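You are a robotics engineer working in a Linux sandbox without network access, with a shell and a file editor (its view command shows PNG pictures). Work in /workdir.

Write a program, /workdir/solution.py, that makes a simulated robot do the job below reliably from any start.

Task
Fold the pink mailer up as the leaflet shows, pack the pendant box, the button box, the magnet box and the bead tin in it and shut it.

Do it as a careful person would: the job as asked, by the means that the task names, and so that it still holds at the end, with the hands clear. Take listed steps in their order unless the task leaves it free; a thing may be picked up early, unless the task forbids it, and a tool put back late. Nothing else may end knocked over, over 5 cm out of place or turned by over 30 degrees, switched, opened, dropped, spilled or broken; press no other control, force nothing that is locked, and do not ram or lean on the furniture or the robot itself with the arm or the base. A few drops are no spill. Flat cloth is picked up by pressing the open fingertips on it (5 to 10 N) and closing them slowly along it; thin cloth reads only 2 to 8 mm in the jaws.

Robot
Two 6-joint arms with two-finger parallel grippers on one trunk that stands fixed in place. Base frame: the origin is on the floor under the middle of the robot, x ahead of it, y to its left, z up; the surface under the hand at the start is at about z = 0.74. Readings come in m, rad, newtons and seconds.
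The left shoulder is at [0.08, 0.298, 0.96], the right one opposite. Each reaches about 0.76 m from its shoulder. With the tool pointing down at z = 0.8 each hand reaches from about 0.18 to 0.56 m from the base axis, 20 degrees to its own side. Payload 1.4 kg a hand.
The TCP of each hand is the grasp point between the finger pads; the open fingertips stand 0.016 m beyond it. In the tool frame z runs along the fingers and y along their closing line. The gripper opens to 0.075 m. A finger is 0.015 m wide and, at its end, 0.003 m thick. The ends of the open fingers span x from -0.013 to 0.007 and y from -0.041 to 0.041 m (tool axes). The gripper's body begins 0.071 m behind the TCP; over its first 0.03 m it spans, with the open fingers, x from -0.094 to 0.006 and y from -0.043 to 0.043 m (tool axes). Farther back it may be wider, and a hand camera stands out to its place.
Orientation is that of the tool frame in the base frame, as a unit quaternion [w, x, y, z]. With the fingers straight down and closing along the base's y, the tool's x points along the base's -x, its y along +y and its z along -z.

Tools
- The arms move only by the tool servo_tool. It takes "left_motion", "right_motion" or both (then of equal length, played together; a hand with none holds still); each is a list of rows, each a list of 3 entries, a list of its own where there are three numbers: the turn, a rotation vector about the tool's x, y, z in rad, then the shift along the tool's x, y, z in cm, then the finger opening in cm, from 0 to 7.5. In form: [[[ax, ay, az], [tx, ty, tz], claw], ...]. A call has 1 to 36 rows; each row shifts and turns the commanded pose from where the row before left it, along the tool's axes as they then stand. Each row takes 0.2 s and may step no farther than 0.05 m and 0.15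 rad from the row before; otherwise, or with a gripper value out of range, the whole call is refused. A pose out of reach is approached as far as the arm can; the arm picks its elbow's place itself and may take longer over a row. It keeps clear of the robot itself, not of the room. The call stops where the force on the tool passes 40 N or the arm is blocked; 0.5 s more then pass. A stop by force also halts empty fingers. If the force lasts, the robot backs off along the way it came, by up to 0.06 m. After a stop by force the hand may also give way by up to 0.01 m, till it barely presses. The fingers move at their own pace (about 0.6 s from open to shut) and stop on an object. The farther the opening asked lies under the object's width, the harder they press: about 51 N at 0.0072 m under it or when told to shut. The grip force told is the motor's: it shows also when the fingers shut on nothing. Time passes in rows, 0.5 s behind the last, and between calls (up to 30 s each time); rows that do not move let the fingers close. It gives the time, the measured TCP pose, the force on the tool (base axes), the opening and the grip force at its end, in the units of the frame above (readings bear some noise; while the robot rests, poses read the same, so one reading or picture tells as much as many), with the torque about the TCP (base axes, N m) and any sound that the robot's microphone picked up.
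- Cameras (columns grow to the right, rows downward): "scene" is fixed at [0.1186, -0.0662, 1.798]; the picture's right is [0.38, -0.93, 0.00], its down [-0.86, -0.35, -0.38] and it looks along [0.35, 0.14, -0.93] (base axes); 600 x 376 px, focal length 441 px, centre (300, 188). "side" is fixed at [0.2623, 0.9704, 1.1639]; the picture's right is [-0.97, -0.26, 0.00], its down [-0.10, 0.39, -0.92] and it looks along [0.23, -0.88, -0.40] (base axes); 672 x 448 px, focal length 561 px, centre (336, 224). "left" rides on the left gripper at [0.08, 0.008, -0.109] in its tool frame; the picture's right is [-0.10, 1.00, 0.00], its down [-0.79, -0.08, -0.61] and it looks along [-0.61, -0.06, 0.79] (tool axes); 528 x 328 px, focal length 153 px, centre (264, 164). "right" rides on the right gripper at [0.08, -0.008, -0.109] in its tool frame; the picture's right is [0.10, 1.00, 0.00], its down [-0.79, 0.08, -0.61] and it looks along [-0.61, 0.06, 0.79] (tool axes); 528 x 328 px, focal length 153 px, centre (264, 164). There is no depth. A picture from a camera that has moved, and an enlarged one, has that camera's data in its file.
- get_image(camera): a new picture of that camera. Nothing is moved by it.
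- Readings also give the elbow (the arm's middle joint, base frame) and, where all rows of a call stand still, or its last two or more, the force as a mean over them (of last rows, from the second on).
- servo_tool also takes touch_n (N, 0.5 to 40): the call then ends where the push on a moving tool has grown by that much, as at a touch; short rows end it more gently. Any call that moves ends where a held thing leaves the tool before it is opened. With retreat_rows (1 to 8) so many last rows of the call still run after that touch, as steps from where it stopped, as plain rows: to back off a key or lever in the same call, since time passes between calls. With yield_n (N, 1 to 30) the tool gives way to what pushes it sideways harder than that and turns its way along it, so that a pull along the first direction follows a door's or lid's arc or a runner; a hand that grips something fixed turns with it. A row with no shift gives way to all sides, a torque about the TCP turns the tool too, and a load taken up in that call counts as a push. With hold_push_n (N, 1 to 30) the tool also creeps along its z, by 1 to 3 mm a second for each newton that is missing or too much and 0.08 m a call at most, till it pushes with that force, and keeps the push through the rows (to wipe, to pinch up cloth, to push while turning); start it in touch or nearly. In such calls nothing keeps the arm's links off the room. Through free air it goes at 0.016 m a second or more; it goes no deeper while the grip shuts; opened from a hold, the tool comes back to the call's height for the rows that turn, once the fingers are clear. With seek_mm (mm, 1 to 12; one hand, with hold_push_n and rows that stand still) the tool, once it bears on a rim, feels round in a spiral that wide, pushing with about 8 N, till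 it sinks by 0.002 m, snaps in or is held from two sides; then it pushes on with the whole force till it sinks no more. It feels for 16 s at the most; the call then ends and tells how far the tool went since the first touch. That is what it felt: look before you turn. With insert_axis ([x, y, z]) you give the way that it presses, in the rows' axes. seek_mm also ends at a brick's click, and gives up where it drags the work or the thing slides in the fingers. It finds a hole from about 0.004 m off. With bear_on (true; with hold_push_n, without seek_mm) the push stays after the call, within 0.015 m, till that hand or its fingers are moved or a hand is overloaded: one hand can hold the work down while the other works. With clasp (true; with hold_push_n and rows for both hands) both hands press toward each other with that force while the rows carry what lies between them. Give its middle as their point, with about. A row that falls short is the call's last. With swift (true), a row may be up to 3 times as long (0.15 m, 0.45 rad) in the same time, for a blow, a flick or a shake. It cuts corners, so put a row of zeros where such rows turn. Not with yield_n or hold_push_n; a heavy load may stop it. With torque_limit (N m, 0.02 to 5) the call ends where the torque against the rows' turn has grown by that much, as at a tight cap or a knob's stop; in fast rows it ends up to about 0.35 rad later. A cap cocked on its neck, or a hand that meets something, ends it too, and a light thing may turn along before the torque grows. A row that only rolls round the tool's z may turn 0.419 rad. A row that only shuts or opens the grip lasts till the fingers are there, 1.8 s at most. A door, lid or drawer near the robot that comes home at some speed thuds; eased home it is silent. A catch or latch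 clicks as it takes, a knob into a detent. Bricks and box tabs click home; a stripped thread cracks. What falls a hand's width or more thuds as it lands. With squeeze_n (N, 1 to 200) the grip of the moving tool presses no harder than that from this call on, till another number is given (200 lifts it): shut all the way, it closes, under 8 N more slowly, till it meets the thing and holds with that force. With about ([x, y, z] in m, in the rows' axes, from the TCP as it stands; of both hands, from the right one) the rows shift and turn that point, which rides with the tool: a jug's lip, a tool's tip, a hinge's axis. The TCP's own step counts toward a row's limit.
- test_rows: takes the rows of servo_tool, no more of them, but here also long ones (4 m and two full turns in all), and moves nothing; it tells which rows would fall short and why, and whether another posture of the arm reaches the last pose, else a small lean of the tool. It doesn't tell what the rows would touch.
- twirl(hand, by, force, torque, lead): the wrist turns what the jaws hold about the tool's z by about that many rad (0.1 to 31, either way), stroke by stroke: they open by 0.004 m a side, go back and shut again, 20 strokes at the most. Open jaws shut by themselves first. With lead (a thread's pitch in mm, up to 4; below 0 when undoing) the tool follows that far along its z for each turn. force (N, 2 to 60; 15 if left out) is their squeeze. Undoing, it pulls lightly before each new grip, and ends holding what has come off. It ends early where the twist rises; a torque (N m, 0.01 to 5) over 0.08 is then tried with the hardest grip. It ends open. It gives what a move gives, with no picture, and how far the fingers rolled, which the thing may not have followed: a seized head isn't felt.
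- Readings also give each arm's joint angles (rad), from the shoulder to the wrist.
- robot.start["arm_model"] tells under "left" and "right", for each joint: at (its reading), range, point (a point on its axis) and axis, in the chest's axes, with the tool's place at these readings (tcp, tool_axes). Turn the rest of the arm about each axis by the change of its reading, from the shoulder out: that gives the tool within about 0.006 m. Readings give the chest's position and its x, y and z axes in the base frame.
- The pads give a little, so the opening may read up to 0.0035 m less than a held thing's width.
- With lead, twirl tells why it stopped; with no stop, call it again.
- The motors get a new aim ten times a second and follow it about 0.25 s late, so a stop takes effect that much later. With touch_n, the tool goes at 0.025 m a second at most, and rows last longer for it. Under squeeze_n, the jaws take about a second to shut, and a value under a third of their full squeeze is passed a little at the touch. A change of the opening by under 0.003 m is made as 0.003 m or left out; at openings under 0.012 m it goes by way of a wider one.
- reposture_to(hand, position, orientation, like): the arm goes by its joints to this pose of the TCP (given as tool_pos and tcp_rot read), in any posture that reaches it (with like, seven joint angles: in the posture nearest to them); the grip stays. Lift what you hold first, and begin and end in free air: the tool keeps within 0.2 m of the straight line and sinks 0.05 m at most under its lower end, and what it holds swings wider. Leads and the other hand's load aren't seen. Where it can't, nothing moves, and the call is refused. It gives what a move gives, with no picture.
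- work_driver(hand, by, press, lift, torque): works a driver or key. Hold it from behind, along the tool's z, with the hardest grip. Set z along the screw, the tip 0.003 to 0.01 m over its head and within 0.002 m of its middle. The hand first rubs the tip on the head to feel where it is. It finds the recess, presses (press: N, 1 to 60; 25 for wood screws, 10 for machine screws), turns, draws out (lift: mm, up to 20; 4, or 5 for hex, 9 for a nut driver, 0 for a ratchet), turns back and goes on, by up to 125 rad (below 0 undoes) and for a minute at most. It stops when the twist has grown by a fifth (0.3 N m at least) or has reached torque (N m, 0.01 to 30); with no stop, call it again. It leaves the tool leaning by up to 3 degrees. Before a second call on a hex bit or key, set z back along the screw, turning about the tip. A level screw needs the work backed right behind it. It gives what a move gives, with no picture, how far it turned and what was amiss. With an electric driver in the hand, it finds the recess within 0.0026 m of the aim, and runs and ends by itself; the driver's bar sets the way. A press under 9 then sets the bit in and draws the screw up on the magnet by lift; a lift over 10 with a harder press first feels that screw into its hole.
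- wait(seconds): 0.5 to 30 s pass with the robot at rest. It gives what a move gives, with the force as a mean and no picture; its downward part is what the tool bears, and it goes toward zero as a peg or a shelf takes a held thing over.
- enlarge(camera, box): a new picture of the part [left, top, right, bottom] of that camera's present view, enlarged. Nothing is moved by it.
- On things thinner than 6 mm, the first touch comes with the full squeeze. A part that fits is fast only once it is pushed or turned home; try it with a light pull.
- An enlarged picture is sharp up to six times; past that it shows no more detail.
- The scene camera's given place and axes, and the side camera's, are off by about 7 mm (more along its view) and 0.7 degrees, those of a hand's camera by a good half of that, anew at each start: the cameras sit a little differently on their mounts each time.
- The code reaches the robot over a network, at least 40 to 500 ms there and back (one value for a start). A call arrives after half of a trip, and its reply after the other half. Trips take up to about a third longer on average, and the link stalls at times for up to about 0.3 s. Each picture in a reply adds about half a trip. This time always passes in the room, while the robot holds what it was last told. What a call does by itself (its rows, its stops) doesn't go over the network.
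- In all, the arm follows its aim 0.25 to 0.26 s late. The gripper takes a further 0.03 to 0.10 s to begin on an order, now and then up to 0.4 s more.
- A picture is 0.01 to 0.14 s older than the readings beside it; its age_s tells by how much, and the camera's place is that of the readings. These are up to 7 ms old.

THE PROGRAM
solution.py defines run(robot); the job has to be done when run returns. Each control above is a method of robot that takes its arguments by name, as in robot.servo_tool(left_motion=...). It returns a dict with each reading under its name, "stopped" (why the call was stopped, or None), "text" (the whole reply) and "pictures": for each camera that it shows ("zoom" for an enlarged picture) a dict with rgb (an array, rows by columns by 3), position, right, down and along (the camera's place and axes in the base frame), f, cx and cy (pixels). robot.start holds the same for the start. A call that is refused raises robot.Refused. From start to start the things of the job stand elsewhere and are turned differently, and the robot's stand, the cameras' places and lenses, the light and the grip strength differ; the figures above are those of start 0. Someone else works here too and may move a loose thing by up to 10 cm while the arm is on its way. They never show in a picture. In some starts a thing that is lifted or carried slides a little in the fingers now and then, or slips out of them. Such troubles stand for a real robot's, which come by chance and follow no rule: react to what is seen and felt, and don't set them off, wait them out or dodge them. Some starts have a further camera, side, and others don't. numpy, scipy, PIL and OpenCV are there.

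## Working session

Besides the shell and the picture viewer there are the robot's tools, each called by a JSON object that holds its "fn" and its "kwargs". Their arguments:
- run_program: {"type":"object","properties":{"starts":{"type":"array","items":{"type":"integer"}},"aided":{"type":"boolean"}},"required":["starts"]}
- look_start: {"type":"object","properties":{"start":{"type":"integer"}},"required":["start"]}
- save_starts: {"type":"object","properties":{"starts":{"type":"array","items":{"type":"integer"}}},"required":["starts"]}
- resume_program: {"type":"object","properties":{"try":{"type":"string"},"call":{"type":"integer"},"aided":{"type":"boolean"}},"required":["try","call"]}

Start 0 reads:
time: 0.0
left_tool_pos: [0.2902, 0.2686, 0.9515]
left_tcp_rot: [0.001, 0.001, 1.0, 0.001]
left_contact_force: [-0.4, 0.4, 0.5]
left_moment: [0.02, -0.01, 0.02]
left_grip_width: 0.075
left_grip_force: 0.0
left_joint angles: [0.115, 0.021, 0.0, 1.918, 1.203, 1.573, 0.113]
left_elbow: [0.0849, 0.297, 1.224]
right_tool_pos: [0.3029, -0.3851, 0.9495]
right_tcp_rot: [-0.001, 0.002, 1.0, -0.003]
right_contact_force: [0.4, 0.3, 0.7]
right_moment: [-0.01, 0.0, -0.01]
right_grip_width: 0.075
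right_grip_force: 0.0
right_joint angles: [-0.284, 0.112, 0.0, 1.829, 1.203, 1.578, -0.281]
right_elbow: [0.107, -0.314, 1.222]
chest position: [-0.0003, -0.0001, 0.9598]
chest axes: [[1.0, -0.0002, 0.0], [0.0002, 1.0, 0.0], [0.0, 0.0, 1.0]]
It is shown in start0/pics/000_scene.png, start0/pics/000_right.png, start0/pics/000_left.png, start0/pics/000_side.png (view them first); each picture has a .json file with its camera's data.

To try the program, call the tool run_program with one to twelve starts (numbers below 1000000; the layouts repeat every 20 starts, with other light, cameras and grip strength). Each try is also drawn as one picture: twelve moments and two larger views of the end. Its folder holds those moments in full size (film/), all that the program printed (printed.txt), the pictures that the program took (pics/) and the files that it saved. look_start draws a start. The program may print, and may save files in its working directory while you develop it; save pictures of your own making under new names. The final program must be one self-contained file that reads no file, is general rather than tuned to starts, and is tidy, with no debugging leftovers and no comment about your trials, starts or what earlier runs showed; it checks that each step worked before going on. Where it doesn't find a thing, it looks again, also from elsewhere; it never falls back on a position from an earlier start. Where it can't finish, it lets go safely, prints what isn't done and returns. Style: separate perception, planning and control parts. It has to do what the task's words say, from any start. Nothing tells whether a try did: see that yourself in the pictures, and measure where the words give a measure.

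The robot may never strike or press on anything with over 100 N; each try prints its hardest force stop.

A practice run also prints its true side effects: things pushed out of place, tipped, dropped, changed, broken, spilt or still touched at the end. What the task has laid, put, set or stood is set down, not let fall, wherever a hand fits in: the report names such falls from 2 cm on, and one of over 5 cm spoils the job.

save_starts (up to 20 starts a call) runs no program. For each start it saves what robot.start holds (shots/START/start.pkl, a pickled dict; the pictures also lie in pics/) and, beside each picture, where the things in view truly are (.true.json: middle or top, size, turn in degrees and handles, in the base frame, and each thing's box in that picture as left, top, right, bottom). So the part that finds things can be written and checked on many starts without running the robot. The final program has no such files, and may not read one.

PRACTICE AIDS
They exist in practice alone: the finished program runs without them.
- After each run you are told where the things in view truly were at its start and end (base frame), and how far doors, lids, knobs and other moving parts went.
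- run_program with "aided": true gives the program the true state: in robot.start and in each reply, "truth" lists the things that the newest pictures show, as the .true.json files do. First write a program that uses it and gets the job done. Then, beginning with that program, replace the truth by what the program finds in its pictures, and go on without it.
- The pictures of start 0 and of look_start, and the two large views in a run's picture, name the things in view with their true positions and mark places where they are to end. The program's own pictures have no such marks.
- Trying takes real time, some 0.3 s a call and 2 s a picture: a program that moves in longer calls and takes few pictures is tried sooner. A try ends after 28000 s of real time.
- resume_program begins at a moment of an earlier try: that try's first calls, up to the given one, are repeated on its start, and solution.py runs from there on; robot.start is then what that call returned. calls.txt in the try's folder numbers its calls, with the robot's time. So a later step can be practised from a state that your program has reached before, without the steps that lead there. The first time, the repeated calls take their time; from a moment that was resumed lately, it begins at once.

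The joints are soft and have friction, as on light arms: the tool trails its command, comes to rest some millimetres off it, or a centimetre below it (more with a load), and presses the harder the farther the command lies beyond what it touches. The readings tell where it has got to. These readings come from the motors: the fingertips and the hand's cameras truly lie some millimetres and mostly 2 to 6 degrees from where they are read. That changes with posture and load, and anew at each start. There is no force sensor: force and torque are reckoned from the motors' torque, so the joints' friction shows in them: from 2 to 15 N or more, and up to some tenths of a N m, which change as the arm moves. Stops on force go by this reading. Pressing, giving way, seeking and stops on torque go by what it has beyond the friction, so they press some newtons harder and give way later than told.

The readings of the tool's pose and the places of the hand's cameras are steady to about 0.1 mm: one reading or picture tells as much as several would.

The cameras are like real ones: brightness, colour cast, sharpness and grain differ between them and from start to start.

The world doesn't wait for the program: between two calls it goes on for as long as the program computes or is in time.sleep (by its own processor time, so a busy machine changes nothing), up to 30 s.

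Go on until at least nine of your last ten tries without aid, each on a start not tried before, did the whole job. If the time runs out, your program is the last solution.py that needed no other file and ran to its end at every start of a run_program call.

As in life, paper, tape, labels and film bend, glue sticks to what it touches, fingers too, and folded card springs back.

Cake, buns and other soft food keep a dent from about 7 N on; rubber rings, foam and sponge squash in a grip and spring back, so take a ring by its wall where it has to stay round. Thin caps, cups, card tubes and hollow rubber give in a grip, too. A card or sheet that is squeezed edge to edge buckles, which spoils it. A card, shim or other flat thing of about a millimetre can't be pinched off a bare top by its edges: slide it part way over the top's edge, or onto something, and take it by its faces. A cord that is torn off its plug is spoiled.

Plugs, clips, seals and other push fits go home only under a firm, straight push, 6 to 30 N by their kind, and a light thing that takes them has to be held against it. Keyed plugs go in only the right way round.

```bash
cd /workdir; ls -laR . | head -50; cat start0/pics/*.json; nproc; free -g; python3 -V
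```

```text
.:
total 16
drwxr-xr-x  4 agent agent 4096 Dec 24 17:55 .
drwxr-xr-x 22 root  root  4096 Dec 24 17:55 ..
drwxr-xr-x  2 agent agent 4096 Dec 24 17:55 pics
drwxr-xr-x  3 agent agent 4096 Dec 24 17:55 start0

./pics:
total 8
drwxr-xr-x 2 agent agent 4096 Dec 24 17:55 .
drwxr-xr-x 4 agent agent 4096 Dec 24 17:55 ..

./start0:
total 12
drwxr-xr-x 3 agent agent 4096 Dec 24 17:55 .
drwxr-xr-x 4 agent agent 4096 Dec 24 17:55 ..
drwxr-xr-x 2 agent agent 4096 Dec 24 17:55 pics

./start0/pics:
total 1356
drwxr-xr-x 2 agent agent   4096 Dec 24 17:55 .
drwxr-xr-x 3 agent agent   4096 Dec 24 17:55 ..
-rw-r--r-- 1 agent agent    198 Jan  1  1970 000_left.json
-rw-r--r-- 1 agent agent 258989 Jan  1  1970 000_left.png
-rw-r--r-- 1 agent agent    199 Jan  1  1970 000_right.json
-rw-r--r-- 1 agent agent 257729 Jan  1  1970 000_right.png
-rw-r--r-- 1 agent agent    198 Jan  1  1970 000_scene.json
-rw-r--r-- 1 agent agent 371043 Jan  1  1970 000_scene.png
-rw-r--r-- 1 agent agent    198 Jan  1  1970 000_side.json
-rw-r--r-- 1 agent agent 467169 Jan  1  1970 000_side.png
{"position": [0.2106, 0.2766, 1.0606], "right": [0.0998, 0.995, 0.0013], "down": [0.7863, -0.0796, 0.6126], "along": [0.6097, -0.0601, -0.7904], "f": 153.1, "cx": 264.0, "cy": 164.0, "age_s": 0.048}{"position": [0.223, -0.3914, 1.0589], "right": [-0.0942, 0.9956, -0.0063], "down": [0.7889, 0.0785, 0.6095], "along": [0.6073, 0.0524, -0.7927], "f": 153.1, "cx": 264.0, "cy": 164.0, "age_s": 0.048}{"position": [0.1186, -0.0662, 1.798], "right": [0.3764, -0.9265, 0.0], "down": [-0.8571, -0.3482, -0.3798], "along": [0.3518, 0.1429, -0.9251], "f": 440.6, "cx": 300.0, "cy": 188.0, "age_s": 0.072}{"position": [0.2623, 0.9704, 1.1639], "right": [-0.9665, -0.2568, 0.0], "down": [-0.1035, 0.3896, -0.9152], "along": [0.235, -0.8845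, -0.4031], "f": 561.0, "cx": 336.0, "cy": 224.0, "age_s": 0.117}2
               total        used        free      shared  buff/cache   available
Mem:               3           0           3           0           0           3
Swap:              0           0           0
Python 3.13.15
```

View /workdir/start0/pics/000_scene.png

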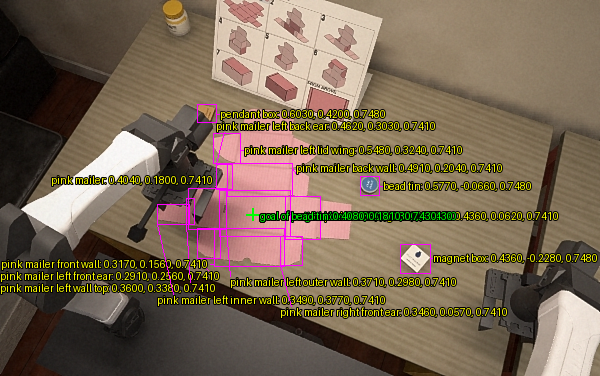

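View /workdir/start0/pics/000_side.png

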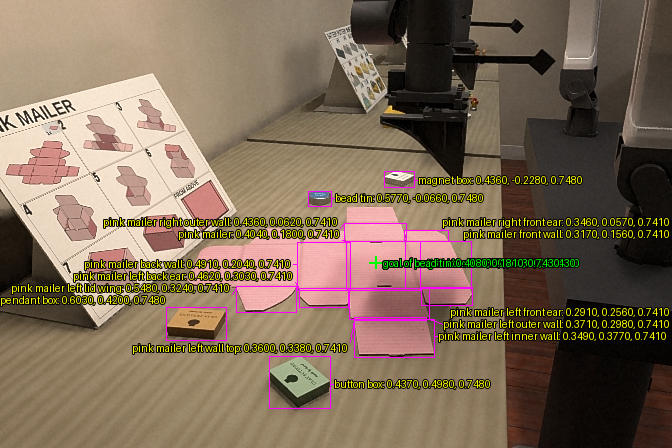

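View /workdir/start0/pics/000_left.png

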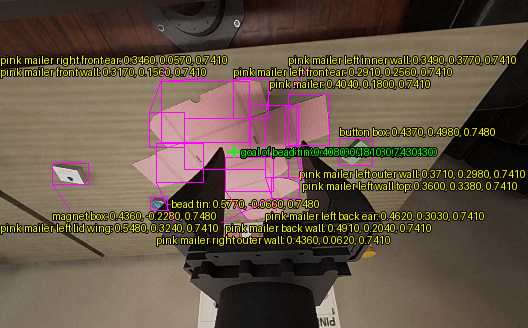

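View /workdir/start0/pics/000_right.png

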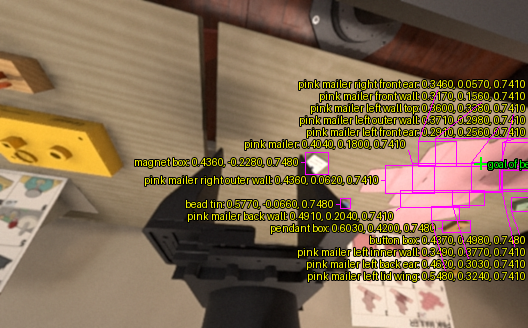

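{"fn": "save_starts", "kwargs": {"starts": [0,1,2,3,4,5,6,7,8,9,10,11,12,13,14,15,16,17,18,19]}}

```text
shots/0: start.pkl, pics/000_scene.true.json, pics/000_right.true.json, pics/000_left.true.json, pics/000_side.true.json
shots/1: start.pkl, pics/000_scene.true.json, pics/000_right.true.json, pics/000_left.true.json, pics/000_side.true.json
shots/2: start.pkl, pics/000_scene.true.json, pics/000_right.true.json, pics/000_left.true.json, pics/000_side.true.json
shots/3: start.pkl, pics/000_scene.true.json, pics/000_right.true.json, pics/000_left.true.json, pics/000_side.true.json
shots/4: start.pkl, pics/000_scene.true.json, pics/000_right.true.json, pics/000_left.true.json, pics/000_side.true.json
shots/5: start.pkl, pics/000_scene.true.json, pics/000_right.true.json, pics/000_left.true.json, pics/000_side.true.json
shots/6: start.pkl, pics/000_scene.true.json, pics/000_right.true.json, pics/000_left.true.json, pics/000_side.true.json
shots/7: start.pkl, pics/000_scene.true.json, pics/000_right.true.json, pics/000_left.true.json, pics/000_side.true.json
shots/8: start.pkl, pics/000_scene.true.json, pics/000_right.true.json, pics/000_left.true.json, pics/000_side.true.json
shots/9: start.pkl, pics/000_scene.true.json, pics/000_right.true.json, pics/000_left.true.json, pics/000_side.true.json
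shots/10: start.pkl, pics/000_scene.true.json, pics/000_right.true.json, pics/000_left.true.json, pics/000_side.true.json
shots/11: start.pkl, pics/000_scene.true.json, pics/000_right.true.json, pics/000_left.true.json, pics/000_side.true.json
shots/12: start.pkl, pics/000_scene.true.json, pics/000_right.true.json, pics/000_left.true.json, pics/000_side.true.json
shots/13: start.pkl, pics/000_scene.true.json, pics/000_right.true.json, pics/000_left.true.json, pics/000_side.true.json
shots/14: start.pkl, pics/000_scene.true.json, pics/000_right.true.json, pics/000_left.true.json, pics/000_side.true.json
shots/15: start.pkl, pics/000_scene.true.json, pics/000_right.true.json, pics/000_left.true.json, pics/000_side.true.json
shots/16: start.pkl, pics/000_scene.true.json, pics/000_right.true.json, pics/000_left.true.json, pics/000_side.true.json
shots/17: start.pkl, pics/000_scene.true.json, pics/000_right.true.json, pics/000_left.true.json, pics/000_side.true.json
shots/18: start.pkl, pics/000_scene.true.json, pics/000_right.true.json, pics/000_left.true.json, pics/000_side.true.json
shots/19: start.pkl, pics/000_scene.true.json, pics/000_right.true.json, pics/000_left.true.json, pics/000_side.true.json
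```

```bash
cd /workdir; ls shots/0 shots/0/pics; cat shots/0/pics/000_scene.true.json; echo; python3 -c "
import pickle
d=pickle.load(open('shots/0/start.pkl','rb'))
for k,v in d.items():
    if k!='pictures': print(k, repr(v))
for k,v in d['pictures'].items(): print(k, {a:(b if a!='rgb' else b.shape) for a,b in v.items()})
"; pip list 2>/dev/null
```

```text
shots/0:
pics
start.pkl

shots/0/pics:
000_left.json
000_left.png
000_left.true.json
000_right.json
000_right.png
000_right.true.json
000_scene.json
000_scene.png
000_scene.true.json
000_side.json
000_side.png
000_side.true.json
{"time_s": 0.0, "things": [{"name": "pink mailer", "centre": [0.404, 0.18, 0.741], "size": [0.166, 0.103, 0.003], "yaw": -75.0, "tilt": 0, "foot_top_z": [0.74, 0.743], "box": [219, 190, 290, 236]}, {"name": "pendant box", "centre": [0.603, 0.42, 0.748], "size": [0.064, 0.046, 0.016], "yaw": 7.0, "tilt": 0, "foot_top_z": [0.74, 0.755], "box": [197, 104, 216, 122]}, {"name": "pink mailer inside", "top": [0.408, 0.181, 0.743], "size": [0.122, 0.076], "yaw": -75.0}, {"name": "button box", "centre": [0.437, 0.498, 0.748], "size": [0.058, 0.044, 0.016], "yaw": -37.0, "tilt": 0, "foot_top_z": [0.74, 0.755]}, {"name": "magnet box", "centre": [0.436, -0.228, 0.748], "size": [0.05, 0.05, 0.016], "yaw": -112.0, "tilt": 0, "foot_top_z": [0.74, 0.755], "box": [400, 244, 430, 273]}, {"name": "bead tin", "centre": [0.577, -0.066, 0.748], "size": [0.048, 0.048, 0.016], "yaw": 3.0, "tilt": 0, "foot_top_z": [0.74, 0.756], "box": [360, 176, 379, 195]}, {"name": "pink mailer left front ear", "centre": [0.291, 0.256, 0.741], "handles": [[0.29, 0.273, 0.741]], "moves": "turns", "axis": [0.96, 0.27, 0.0], "pivot": [0.295, 0.233, 0.741], "now": -0.0, "shut_open": [90.0, 0.0], "box": [197, 228, 220, 258]}, {"name":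 "pink mailer left outer wall", "centre": [0.371, 0.298, 0.741], "moves": "turns", "axis": [0.96, 0.27, 0.0], "pivot": [0.382, 0.26, 0.741], "now": -0.0, "shut_open": [90.0, 0.0], "box": [188, 188, 226, 229]}, {"name": "pink mailer left wall top", "centre": [0.36, 0.338, 0.741], "moves": "turns", "axis": [0.96, 0.27, 0.0], "pivot": [0.361, 0.335, 0.741], "now": 0.0, "shut_open": [90.0, 0.0], "box": [186, 198, 194, 224]}, {"name": "pink mailer front wall", "centre": [0.317, 0.156, 0.741], "moves": "turns", "axis": [-0.27, 0.96, 0.0], "pivot": [0.354, 0.166, 0.741], "now": -0.0, "shut_open": [90.0, 0.0], "box": [214, 228, 284, 266]}, {"name": "pink mailer left inner wall", "centre": [0.349, 0.377, 0.741], "handles": [[0.341, 0.407, 0.741]], "moves": "turns", "axis": [0.96, 0.27, 0.0], "pivot": [0.359, 0.341, 0.741], "now": 0.0, "shut_open": [90.0, 0.0], "box": [157, 204, 189, 224]}, {"name": "pink mailer left back ear", "centre": [0.462, 0.303, 0.741], "handles": [[0.454, 0.318, 0.741]], "moves": "turns", "axis": [0.96, 0.27, 0.0], "pivot": [0.47, 0.281, 0.741], "now": 0.0, "shut_open": [90.0, 0.0], "box": [216, 164, 232, 189]}, {"name": "pink mailer back wall", "centre": [0.491, 0.204, 0.741], "moves": "turns", "axis": [0.27, -0.96, 0.0], "pivot": [0.453, 0.194, 0.741], "now": -0.0, "shut_open": [90.0, 0.0], "box": [227, 163, 292, 196]}, {"name": "pink mailer right front ear", "centre": [0.346, 0.057, 0.741], "handles": [[0.354, 0.042, 0.741]], "moves": "turns", "axis": [-0.96, -0.27, 0.0], "pivot": [0.338, 0.079, 0.741], "now": -0.0, "shut_open": [90.0, 0.0], "box": [280, 236, 302, 265]}, {"name": "pink mailer right outer wall", "centre": [0.436, 0.062, 0.741], "moves": "turns", "axis": [-0.96, -0.27, 0.0], "pivot": [0.426, 0.1, 0.741], "now": -0.0, "shut_open": [90.0, 0.0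], "box": [285, 196, 320, 239]}, {"name": "pink mailer left lid wing", "centre": [0.548, 0.324, 0.741], "handles": [[0.552, 0.358, 0.741]], "moves": "turns", "axis": [0.96, 0.27, 0.0], "pivot": [0.555, 0.296, 0.741], "now": 0.0, "shut_open": [90.0, 0.0], "box": [213, 133, 240, 163]}]}
stopped None
text 'time: 0.0\nleft_tool_pos: [0.2902, 0.2686, 0.9515]\nleft_tcp_rot: [0.001, 0.001, 1.0, 0.001]\nleft_contact_force: [-0.4, 0.4, 0.5]\nleft_moment: [0.02, -0.01, 0.02]\nleft_grip_width: 0.075\nleft_grip_force: 0.0\nleft_joint angles: [0.115, 0.021, 0.0, 1.918, 1.203, 1.573, 0.113]\nleft_elbow: [0.0849, 0.297, 1.224]\nright_tool_pos: [0.3029, -0.3851, 0.9495]\nright_tcp_rot: [-0.001, 0.002, 1.0, -0.003]\nright_contact_force: [0.4, 0.3, 0.7]\nright_moment: [-0.01, 0.0, -0.01]\nright_grip_width: 0.075\nright_grip_force: 0.0\nright_joint angles: [-0.284, 0.112, 0.0, 1.829, 1.203, 1.578, -0.281]\nright_elbow: [0.107, -0.314, 1.222]\nchest position: [-0.0003, -0.0001, 0.9598]\nchest axes: [[1.0, -0.0002, 0.0], [0.0002, 1.0, 0.0], [0.0, 0.0, 1.0]]'
time 0.0
left_tool_pos [0.2902, 0.2686, 0.9515]
left_tcp_rot [0.001, 0.001, 1.0, 0.001]
left_contact_force [-0.4, 0.4, 0.5]
left_moment [0.02, -0.01, 0.02]
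left_grip_width 0.075
left_grip_force 0.0
left_joint angles [0.115, 0.021, 0.0, 1.918, 1.203, 1.573, 0.113]
left_elbow [0.0849, 0.297, 1.224]
right_tool_pos [0.3029, -0.3851, 0.9495]
right_tcp_rot [-0.001, 0.002, 1.0, -0.003]
right_contact_force [0.4, 0.3, 0.7]
right_moment [-0.01, 0.0, -0.01]
right_grip_width 0.075
right_grip_force 0.0
right_joint angles [-0.284, 0.112, 0.0, 1.829, 1.203, 1.578, -0.281]
right_elbow [0.107, -0.314, 1.222]
chest position [-0.0003, -0.0001, 0.9598]
chest axes [[1.0, -0.0002, 0.0], [0.0002, 1.0, 0.0], [0.0, 0.0, 1.0]]
arm_model {'left': {'at': [0.11554, 0.02112, 0.0, 1.91759, 1.20201, 1.57272, 0.11327], 'range': [[-2.58309, 3.01942], [-1.53589, 2.05949], [0.0, 0.0], [0.03491, 3.05433], [-1.53589, 1.53589], [0.03491, 3.10669], [-2.05949, 2.05949]], 'point': [[0.06, 0.3, -0.0409], [0.0799, 0.2977, 0.0], [0.0799, 0.2977, 0.0], [0.0854, 0.297, 0.2639], [0.3339, 0.2682, 0.2318], [0.3732, 0.2636, 0.1578], [0.334, 0.2683, 0.1225]], 'axis': [[0.0, 0.0, -1.0], [0.1153, 0.9933, 0.0], [0.0, 0.0, 0.0], [0.1153, 0.9933, 0.0], [0.1153, 0.9933, 0.0], [0.9933, -0.1153, 0.0007], [-0.001, -0.0019, 1.0]], 'slides': [False, False, False, False, False, False, False], 'tcp': [0.2902, 0.2686, -0.0086], 'tool_axes': [[-1.0, 0.0023, -0.001], [0.0023, 1.0, 0.0019], [0.001, 0.0019, -1.0]]}, 'right': {'at': [-0.28501, 0.11153, 0.0, 1.82876, 1.20183, 1.57708, -0.2817], 'range': [[-2.58309, 3.01942], [-1.53589, 2.05949], [0.0, 0.0], [0.03491, 3.05433], [-1.53589, 1.53589], [0.03491, 3.10669], [-2.05949, 2.05949]], 'point': [[0.06, -0.3, -0.0409], [0.0792, -0.3056, 0.0], [0.0792, -0.3056, 0.0], [0.1074, -0.3139, 0.2624], [0.3475, -0.3842, 0.2298], [0.3853, -0.3953, 0.1558], [0.3473, -0.3844, 0.1205]], 'axis': [[0.0, 0.0, 1.0], [0.2812, 0.9597, 0.0], [0.0, 0.0, 0.0], [0.2812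, 0.9597, 0.0], [0.2812, 0.9597, 0.0], [-0.9597, 0.2812, 0.0006], [-0.0023, -0.0059, -1.0]], 'slides': [False, False, False, False, False, False, False], 'tcp': [0.303, -0.385, -0.0104], 'tool_axes': [[-1.0, 0.0033, 0.0023], [0.0033, 1.0, -0.0059], [-0.0023, -0.0059, -1.0]]}}
scene {'position': array([ 0.1186, -0.0662,  1.798 ]), 'right': array([ 0.3764, -0.9265,  0.    ]), 'down': array([-0.8571, -0.3482, -0.3798]), 'along': array([ 0.3518,  0.1429, -0.9251]), 'f': 440.6, 'cx': 300.0, 'cy': 188.0, 'age_s': 0.072, 'rgb': (376, 600, 3)}
right {'position': array([ 0.223 , -0.3914,  1.0589]), 'right': array([-0.0942,  0.9956, -0.0063]), 'down': array([0.7889, 0.0785, 0.6095]), 'along': array([ 0.6073,  0.0524, -0.7927]), 'f': 153.1, 'cx': 264.0, 'cy': 164.0, 'age_s': 0.048, 'rgb': (328, 528, 3)}
left {'position': array([0.2106, 0.2766, 1.0606]), 'right': array([0.0998, 0.995 , 0.0013]), 'down': array([ 0.7863, -0.0796,  0.6126]), 'along': array([ 0.6097, -0.0601, -0.7904]), 'f': 153.1, 'cx': 264.0, 'cy': 164.0, 'age_s': 0.048, 'rgb': (328, 528, 3)}
side {'position': array([0.2623, 0.9704, 1.1639]), 'right': array([-0.9665, -0.2568,  0.    ]), 'down': array([-0.1035,  0.3896, -0.9152]), 'along': array([ 0.235 , -0.8845, -0.4031]), 'f': 561.0, 'cx': 336.0, 'cy': 224.0, 'age_s': 0.117, 'rgb': (448, 672, 3)}
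```

```bash
cd /workdir; python3 -c "
import pickle, numpy as np
from PIL import Image
ims=[]
for s in range(20):
    d=pickle.load(open(f'shots/{s}/start.pkl','rb'))
    p=d['pictures']['scene']
    print(s, p['rgb'].shape, p['position'], p['along'], p['f'], d['left_tool_pos'], d['right_tool_pos'], d['chest position'], list(d['pictures']))
    ims.append(p['rgb'])
for k in range(2):
    W=Image.new('RGB',(1800,376*4))
    for i,im in enumerate(ims[k*10:k*10+10]):
        W.paste(Image.fromarray(im),((i%3)*600,(i//3)*376))
    W.save(f'pics/my_scenes{k}.png')
d=pickle.load(open(f'shots/0/start.pkl','rb'))
for c in ['scene','side']:
    im=Image.fromarray(d['pictures'][c]['rgb']); im.resize((im.width*3,im.height*3),Image.BICUBIC).save(f'pics/my_{c}0.png')
"; python3 -c "import cv2, scipy, numpy, PIL; print(cv2.__version__, scipy.__version__, numpy.__version__, PIL.__version__)"; python3 -c "import matplotlib"; python3 -c "import mujoco"; which gcc g++
```

```text
0 (376, 600, 3) [ 0.1186 -0.0662  1.798 ] [ 0.3518  0.1429 -0.9251] 440.6 [0.2902, 0.2686, 0.9515] [0.3029, -0.3851, 0.9495] [-0.0003, -0.0001, 0.9598] ['scene', 'right', 'left', 'side']
1 (376, 600, 3) [0.1471 0.1757 1.8495] [ 0.107  -0.1114 -0.988 ] 378.6 [0.3289, 0.308, 0.994] [0.273, -0.009, 0.9519] [0.0, 0.0, 0.96] ['scene', 'right', 'left', 'side']
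2 (376, 600, 3) [0.3681 0.3047 1.6994] [ 0.1649 -0.3048 -0.938 ] 332.3 [0.2619, 0.0772, 0.9948] [0.2969, -0.1514, 1.0099] [-0.0001, 0.0, 0.9599] ['scene', 'right', 'left', 'side']
3 (376, 600, 3) [ 0.3916 -0.1641  2.1335] [ 2.000e-04  1.575e-01 -9.875e-01] 516.5 [0.307, 0.1305, 0.9518] [0.3075, -0.1302, 0.9957] [0.0001, -0.0002, 0.96] ['scene', 'right', 'left', 'side']
4 (376, 600, 3) [0.1548 0.3464 2.1066] [ 0.2285 -0.1397 -0.9635] 516.5 [0.3632, 0.3098, 0.9528] [0.269, -0.047, 0.9527] [-0.0, -0.0, 0.96] ['scene', 'right', 'left', 'side']
5 (376, 600, 3) [0.1919 0.0968 1.8022] [ 0.214  -0.149  -0.9654] 341.1 [0.273, 0.442, 0.9797] [0.3071, -0.1313, 0.9519] [0.0, -0.0001, 0.96] ['scene', 'right', 'left', 'side']
6 (376, 600, 3) [ 0.0276 -0.0503  1.7506] [ 0.2677  0.0554 -0.9619] 352.2 [0.3063, 0.1329, 0.9518] [0.349, -0.1851, 0.9517] [-0.0001, -0.0, 0.9601] ['scene', 'right', 'left', 'side']
7 (376, 600, 3) [0.1302 0.089  1.77  ] [ 0.2801 -0.0455 -0.9589] 393.5 [0.3112, 0.2423, 1.0257] [0.2737, -0.0147, 0.9527] [-0.0, 0.0001, 0.9599] ['scene', 'right', 'left', 'side']
8 (376, 600, 3) [ 0.1835 -0.2286  1.7964] [ 0.1891  0.2572 -0.9477] 433.5 [0.2615, 0.4667, 0.9518] [0.2978, -0.1505, 1.0059] [-0.0001, 0.0001, 0.9599] ['scene', 'right', 'left', 'side']
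9 (376, 600, 3) [0.0699 0.0131 1.7155] [ 0.3559  0.0189 -0.9343] 473.8 [0.2908, 0.1654, 0.9884] [0.2714, -0.0383, 0.9527] [0.0, 0.0, 0.9598] ['scene', 'right', 'left', 'side']
10 (376, 600, 3) [ 0.1295 -0.3155  2.0956] [ 0.2142  0.2334 -0.9485] 516.5 [0.2638, 0.4608, 1.0177] [0.3481, -0.1849, 0.9519] [0.0001, 0.0001, 0.9601] ['scene', 'right', 'left', 'side']
11 (376, 600, 3) [ 0.1327 -0.0996  1.7005] [ 0.2516  0.204  -0.9461] 436.3 [0.3178, 0.2728, 0.9516] [0.2708, -0.0386, 0.9744] [0.0001, -0.0, 0.9599] ['scene', 'right', 'left', 'side']
12 (376, 600, 3) [ 0.0379 -0.0423  1.7423] [ 0.2898  0.106  -0.9512] 348.6 [0.3165, 0.2369, 0.9525] [0.27, -0.0462, 0.9746] [-0.0001, 0.0001, 0.96] ['scene', 'right', 'left', 'side']
13 (376, 600, 3) [0.2362 0.0193 1.7978] [ 0.0752 -0.0478 -0.996 ] 284.3 [0.353, 0.2438, 0.9518] [0.3188, -0.1001, 0.9518] [0.0001, -0.0, 0.9599] ['scene', 'right', 'left', 'side']
14 (376, 600, 3) [ 0.1744 -0.1143  2.1371] [ 0.2659  0.1512 -0.9521] 516.5 [0.3411, 0.2002, 0.9776] [0.3251, -0.0813, 0.9519] [0.0002, 0.0001, 0.9599] ['scene', 'right', 'left', 'side']
15 (376, 600, 3) [0.7261 0.0458 1.8192] [-0.2754 -0.0273 -0.9609] 409.5 [0.2991, 0.1503, 0.9766] [0.27, -0.4469, 1.0008] [0.0, 0.0, 0.9601] ['scene', 'right', 'left', 'side']
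16 (376, 600, 3) [ 0.1927 -0.0647  1.8274] [ 0.239   0.0761 -0.968 ] 443.8 [0.2655, 0.4605, 0.9518] [0.2577, -0.4683, 1.0102] [-0.0001, 0.0001, 0.9598] ['scene', 'right', 'left', 'side']
17 (376, 600, 3) [0.7036 0.1779 1.7468] [-0.2892 -0.134  -0.9479] 388.9 [0.3141, 0.1103, 0.9521] [0.3118, -0.1173, 0.974] [0.0001, -0.0001, 0.9601] ['scene', 'right', 'left', 'side']
18 (376, 600, 3) [ 0.34   -0.115   1.7615] [ 0.1203  0.2402 -0.9633] 362.6 [0.2744, 0.2832, 1.0162] [0.2675, -0.0518, 0.9519] [-0.0, 0.0, 0.9602] ['scene', 'right', 'left', 'side']
19 (376, 600, 3) [0.09   0.0274 2.1737] [ 0.2153 -0.0083 -0.9765] 516.5 [0.2942, 0.157, 1.0213] [0.3087, -0.1277, 0.953] [0.0, -0.0001, 0.9601] ['scene', 'right', 'left', 'side']
4.12.0 1.16.1 2.3.5 12.3.0Traceback (most recent call last):
  File "<string>", line 1, in <module>
    import matplotlib
ModuleNotFoundError: No module named 'matplotlib'
which: no gcc in (/usr/local/sbin:/usr/local/bin:/usr/sbin:/usr/bin:/sbin:/bin)
which: no g++ in (/usr/local/sbin:/usr/local/bin:/usr/sbin:/usr/bin:/sbin:/bin)
```

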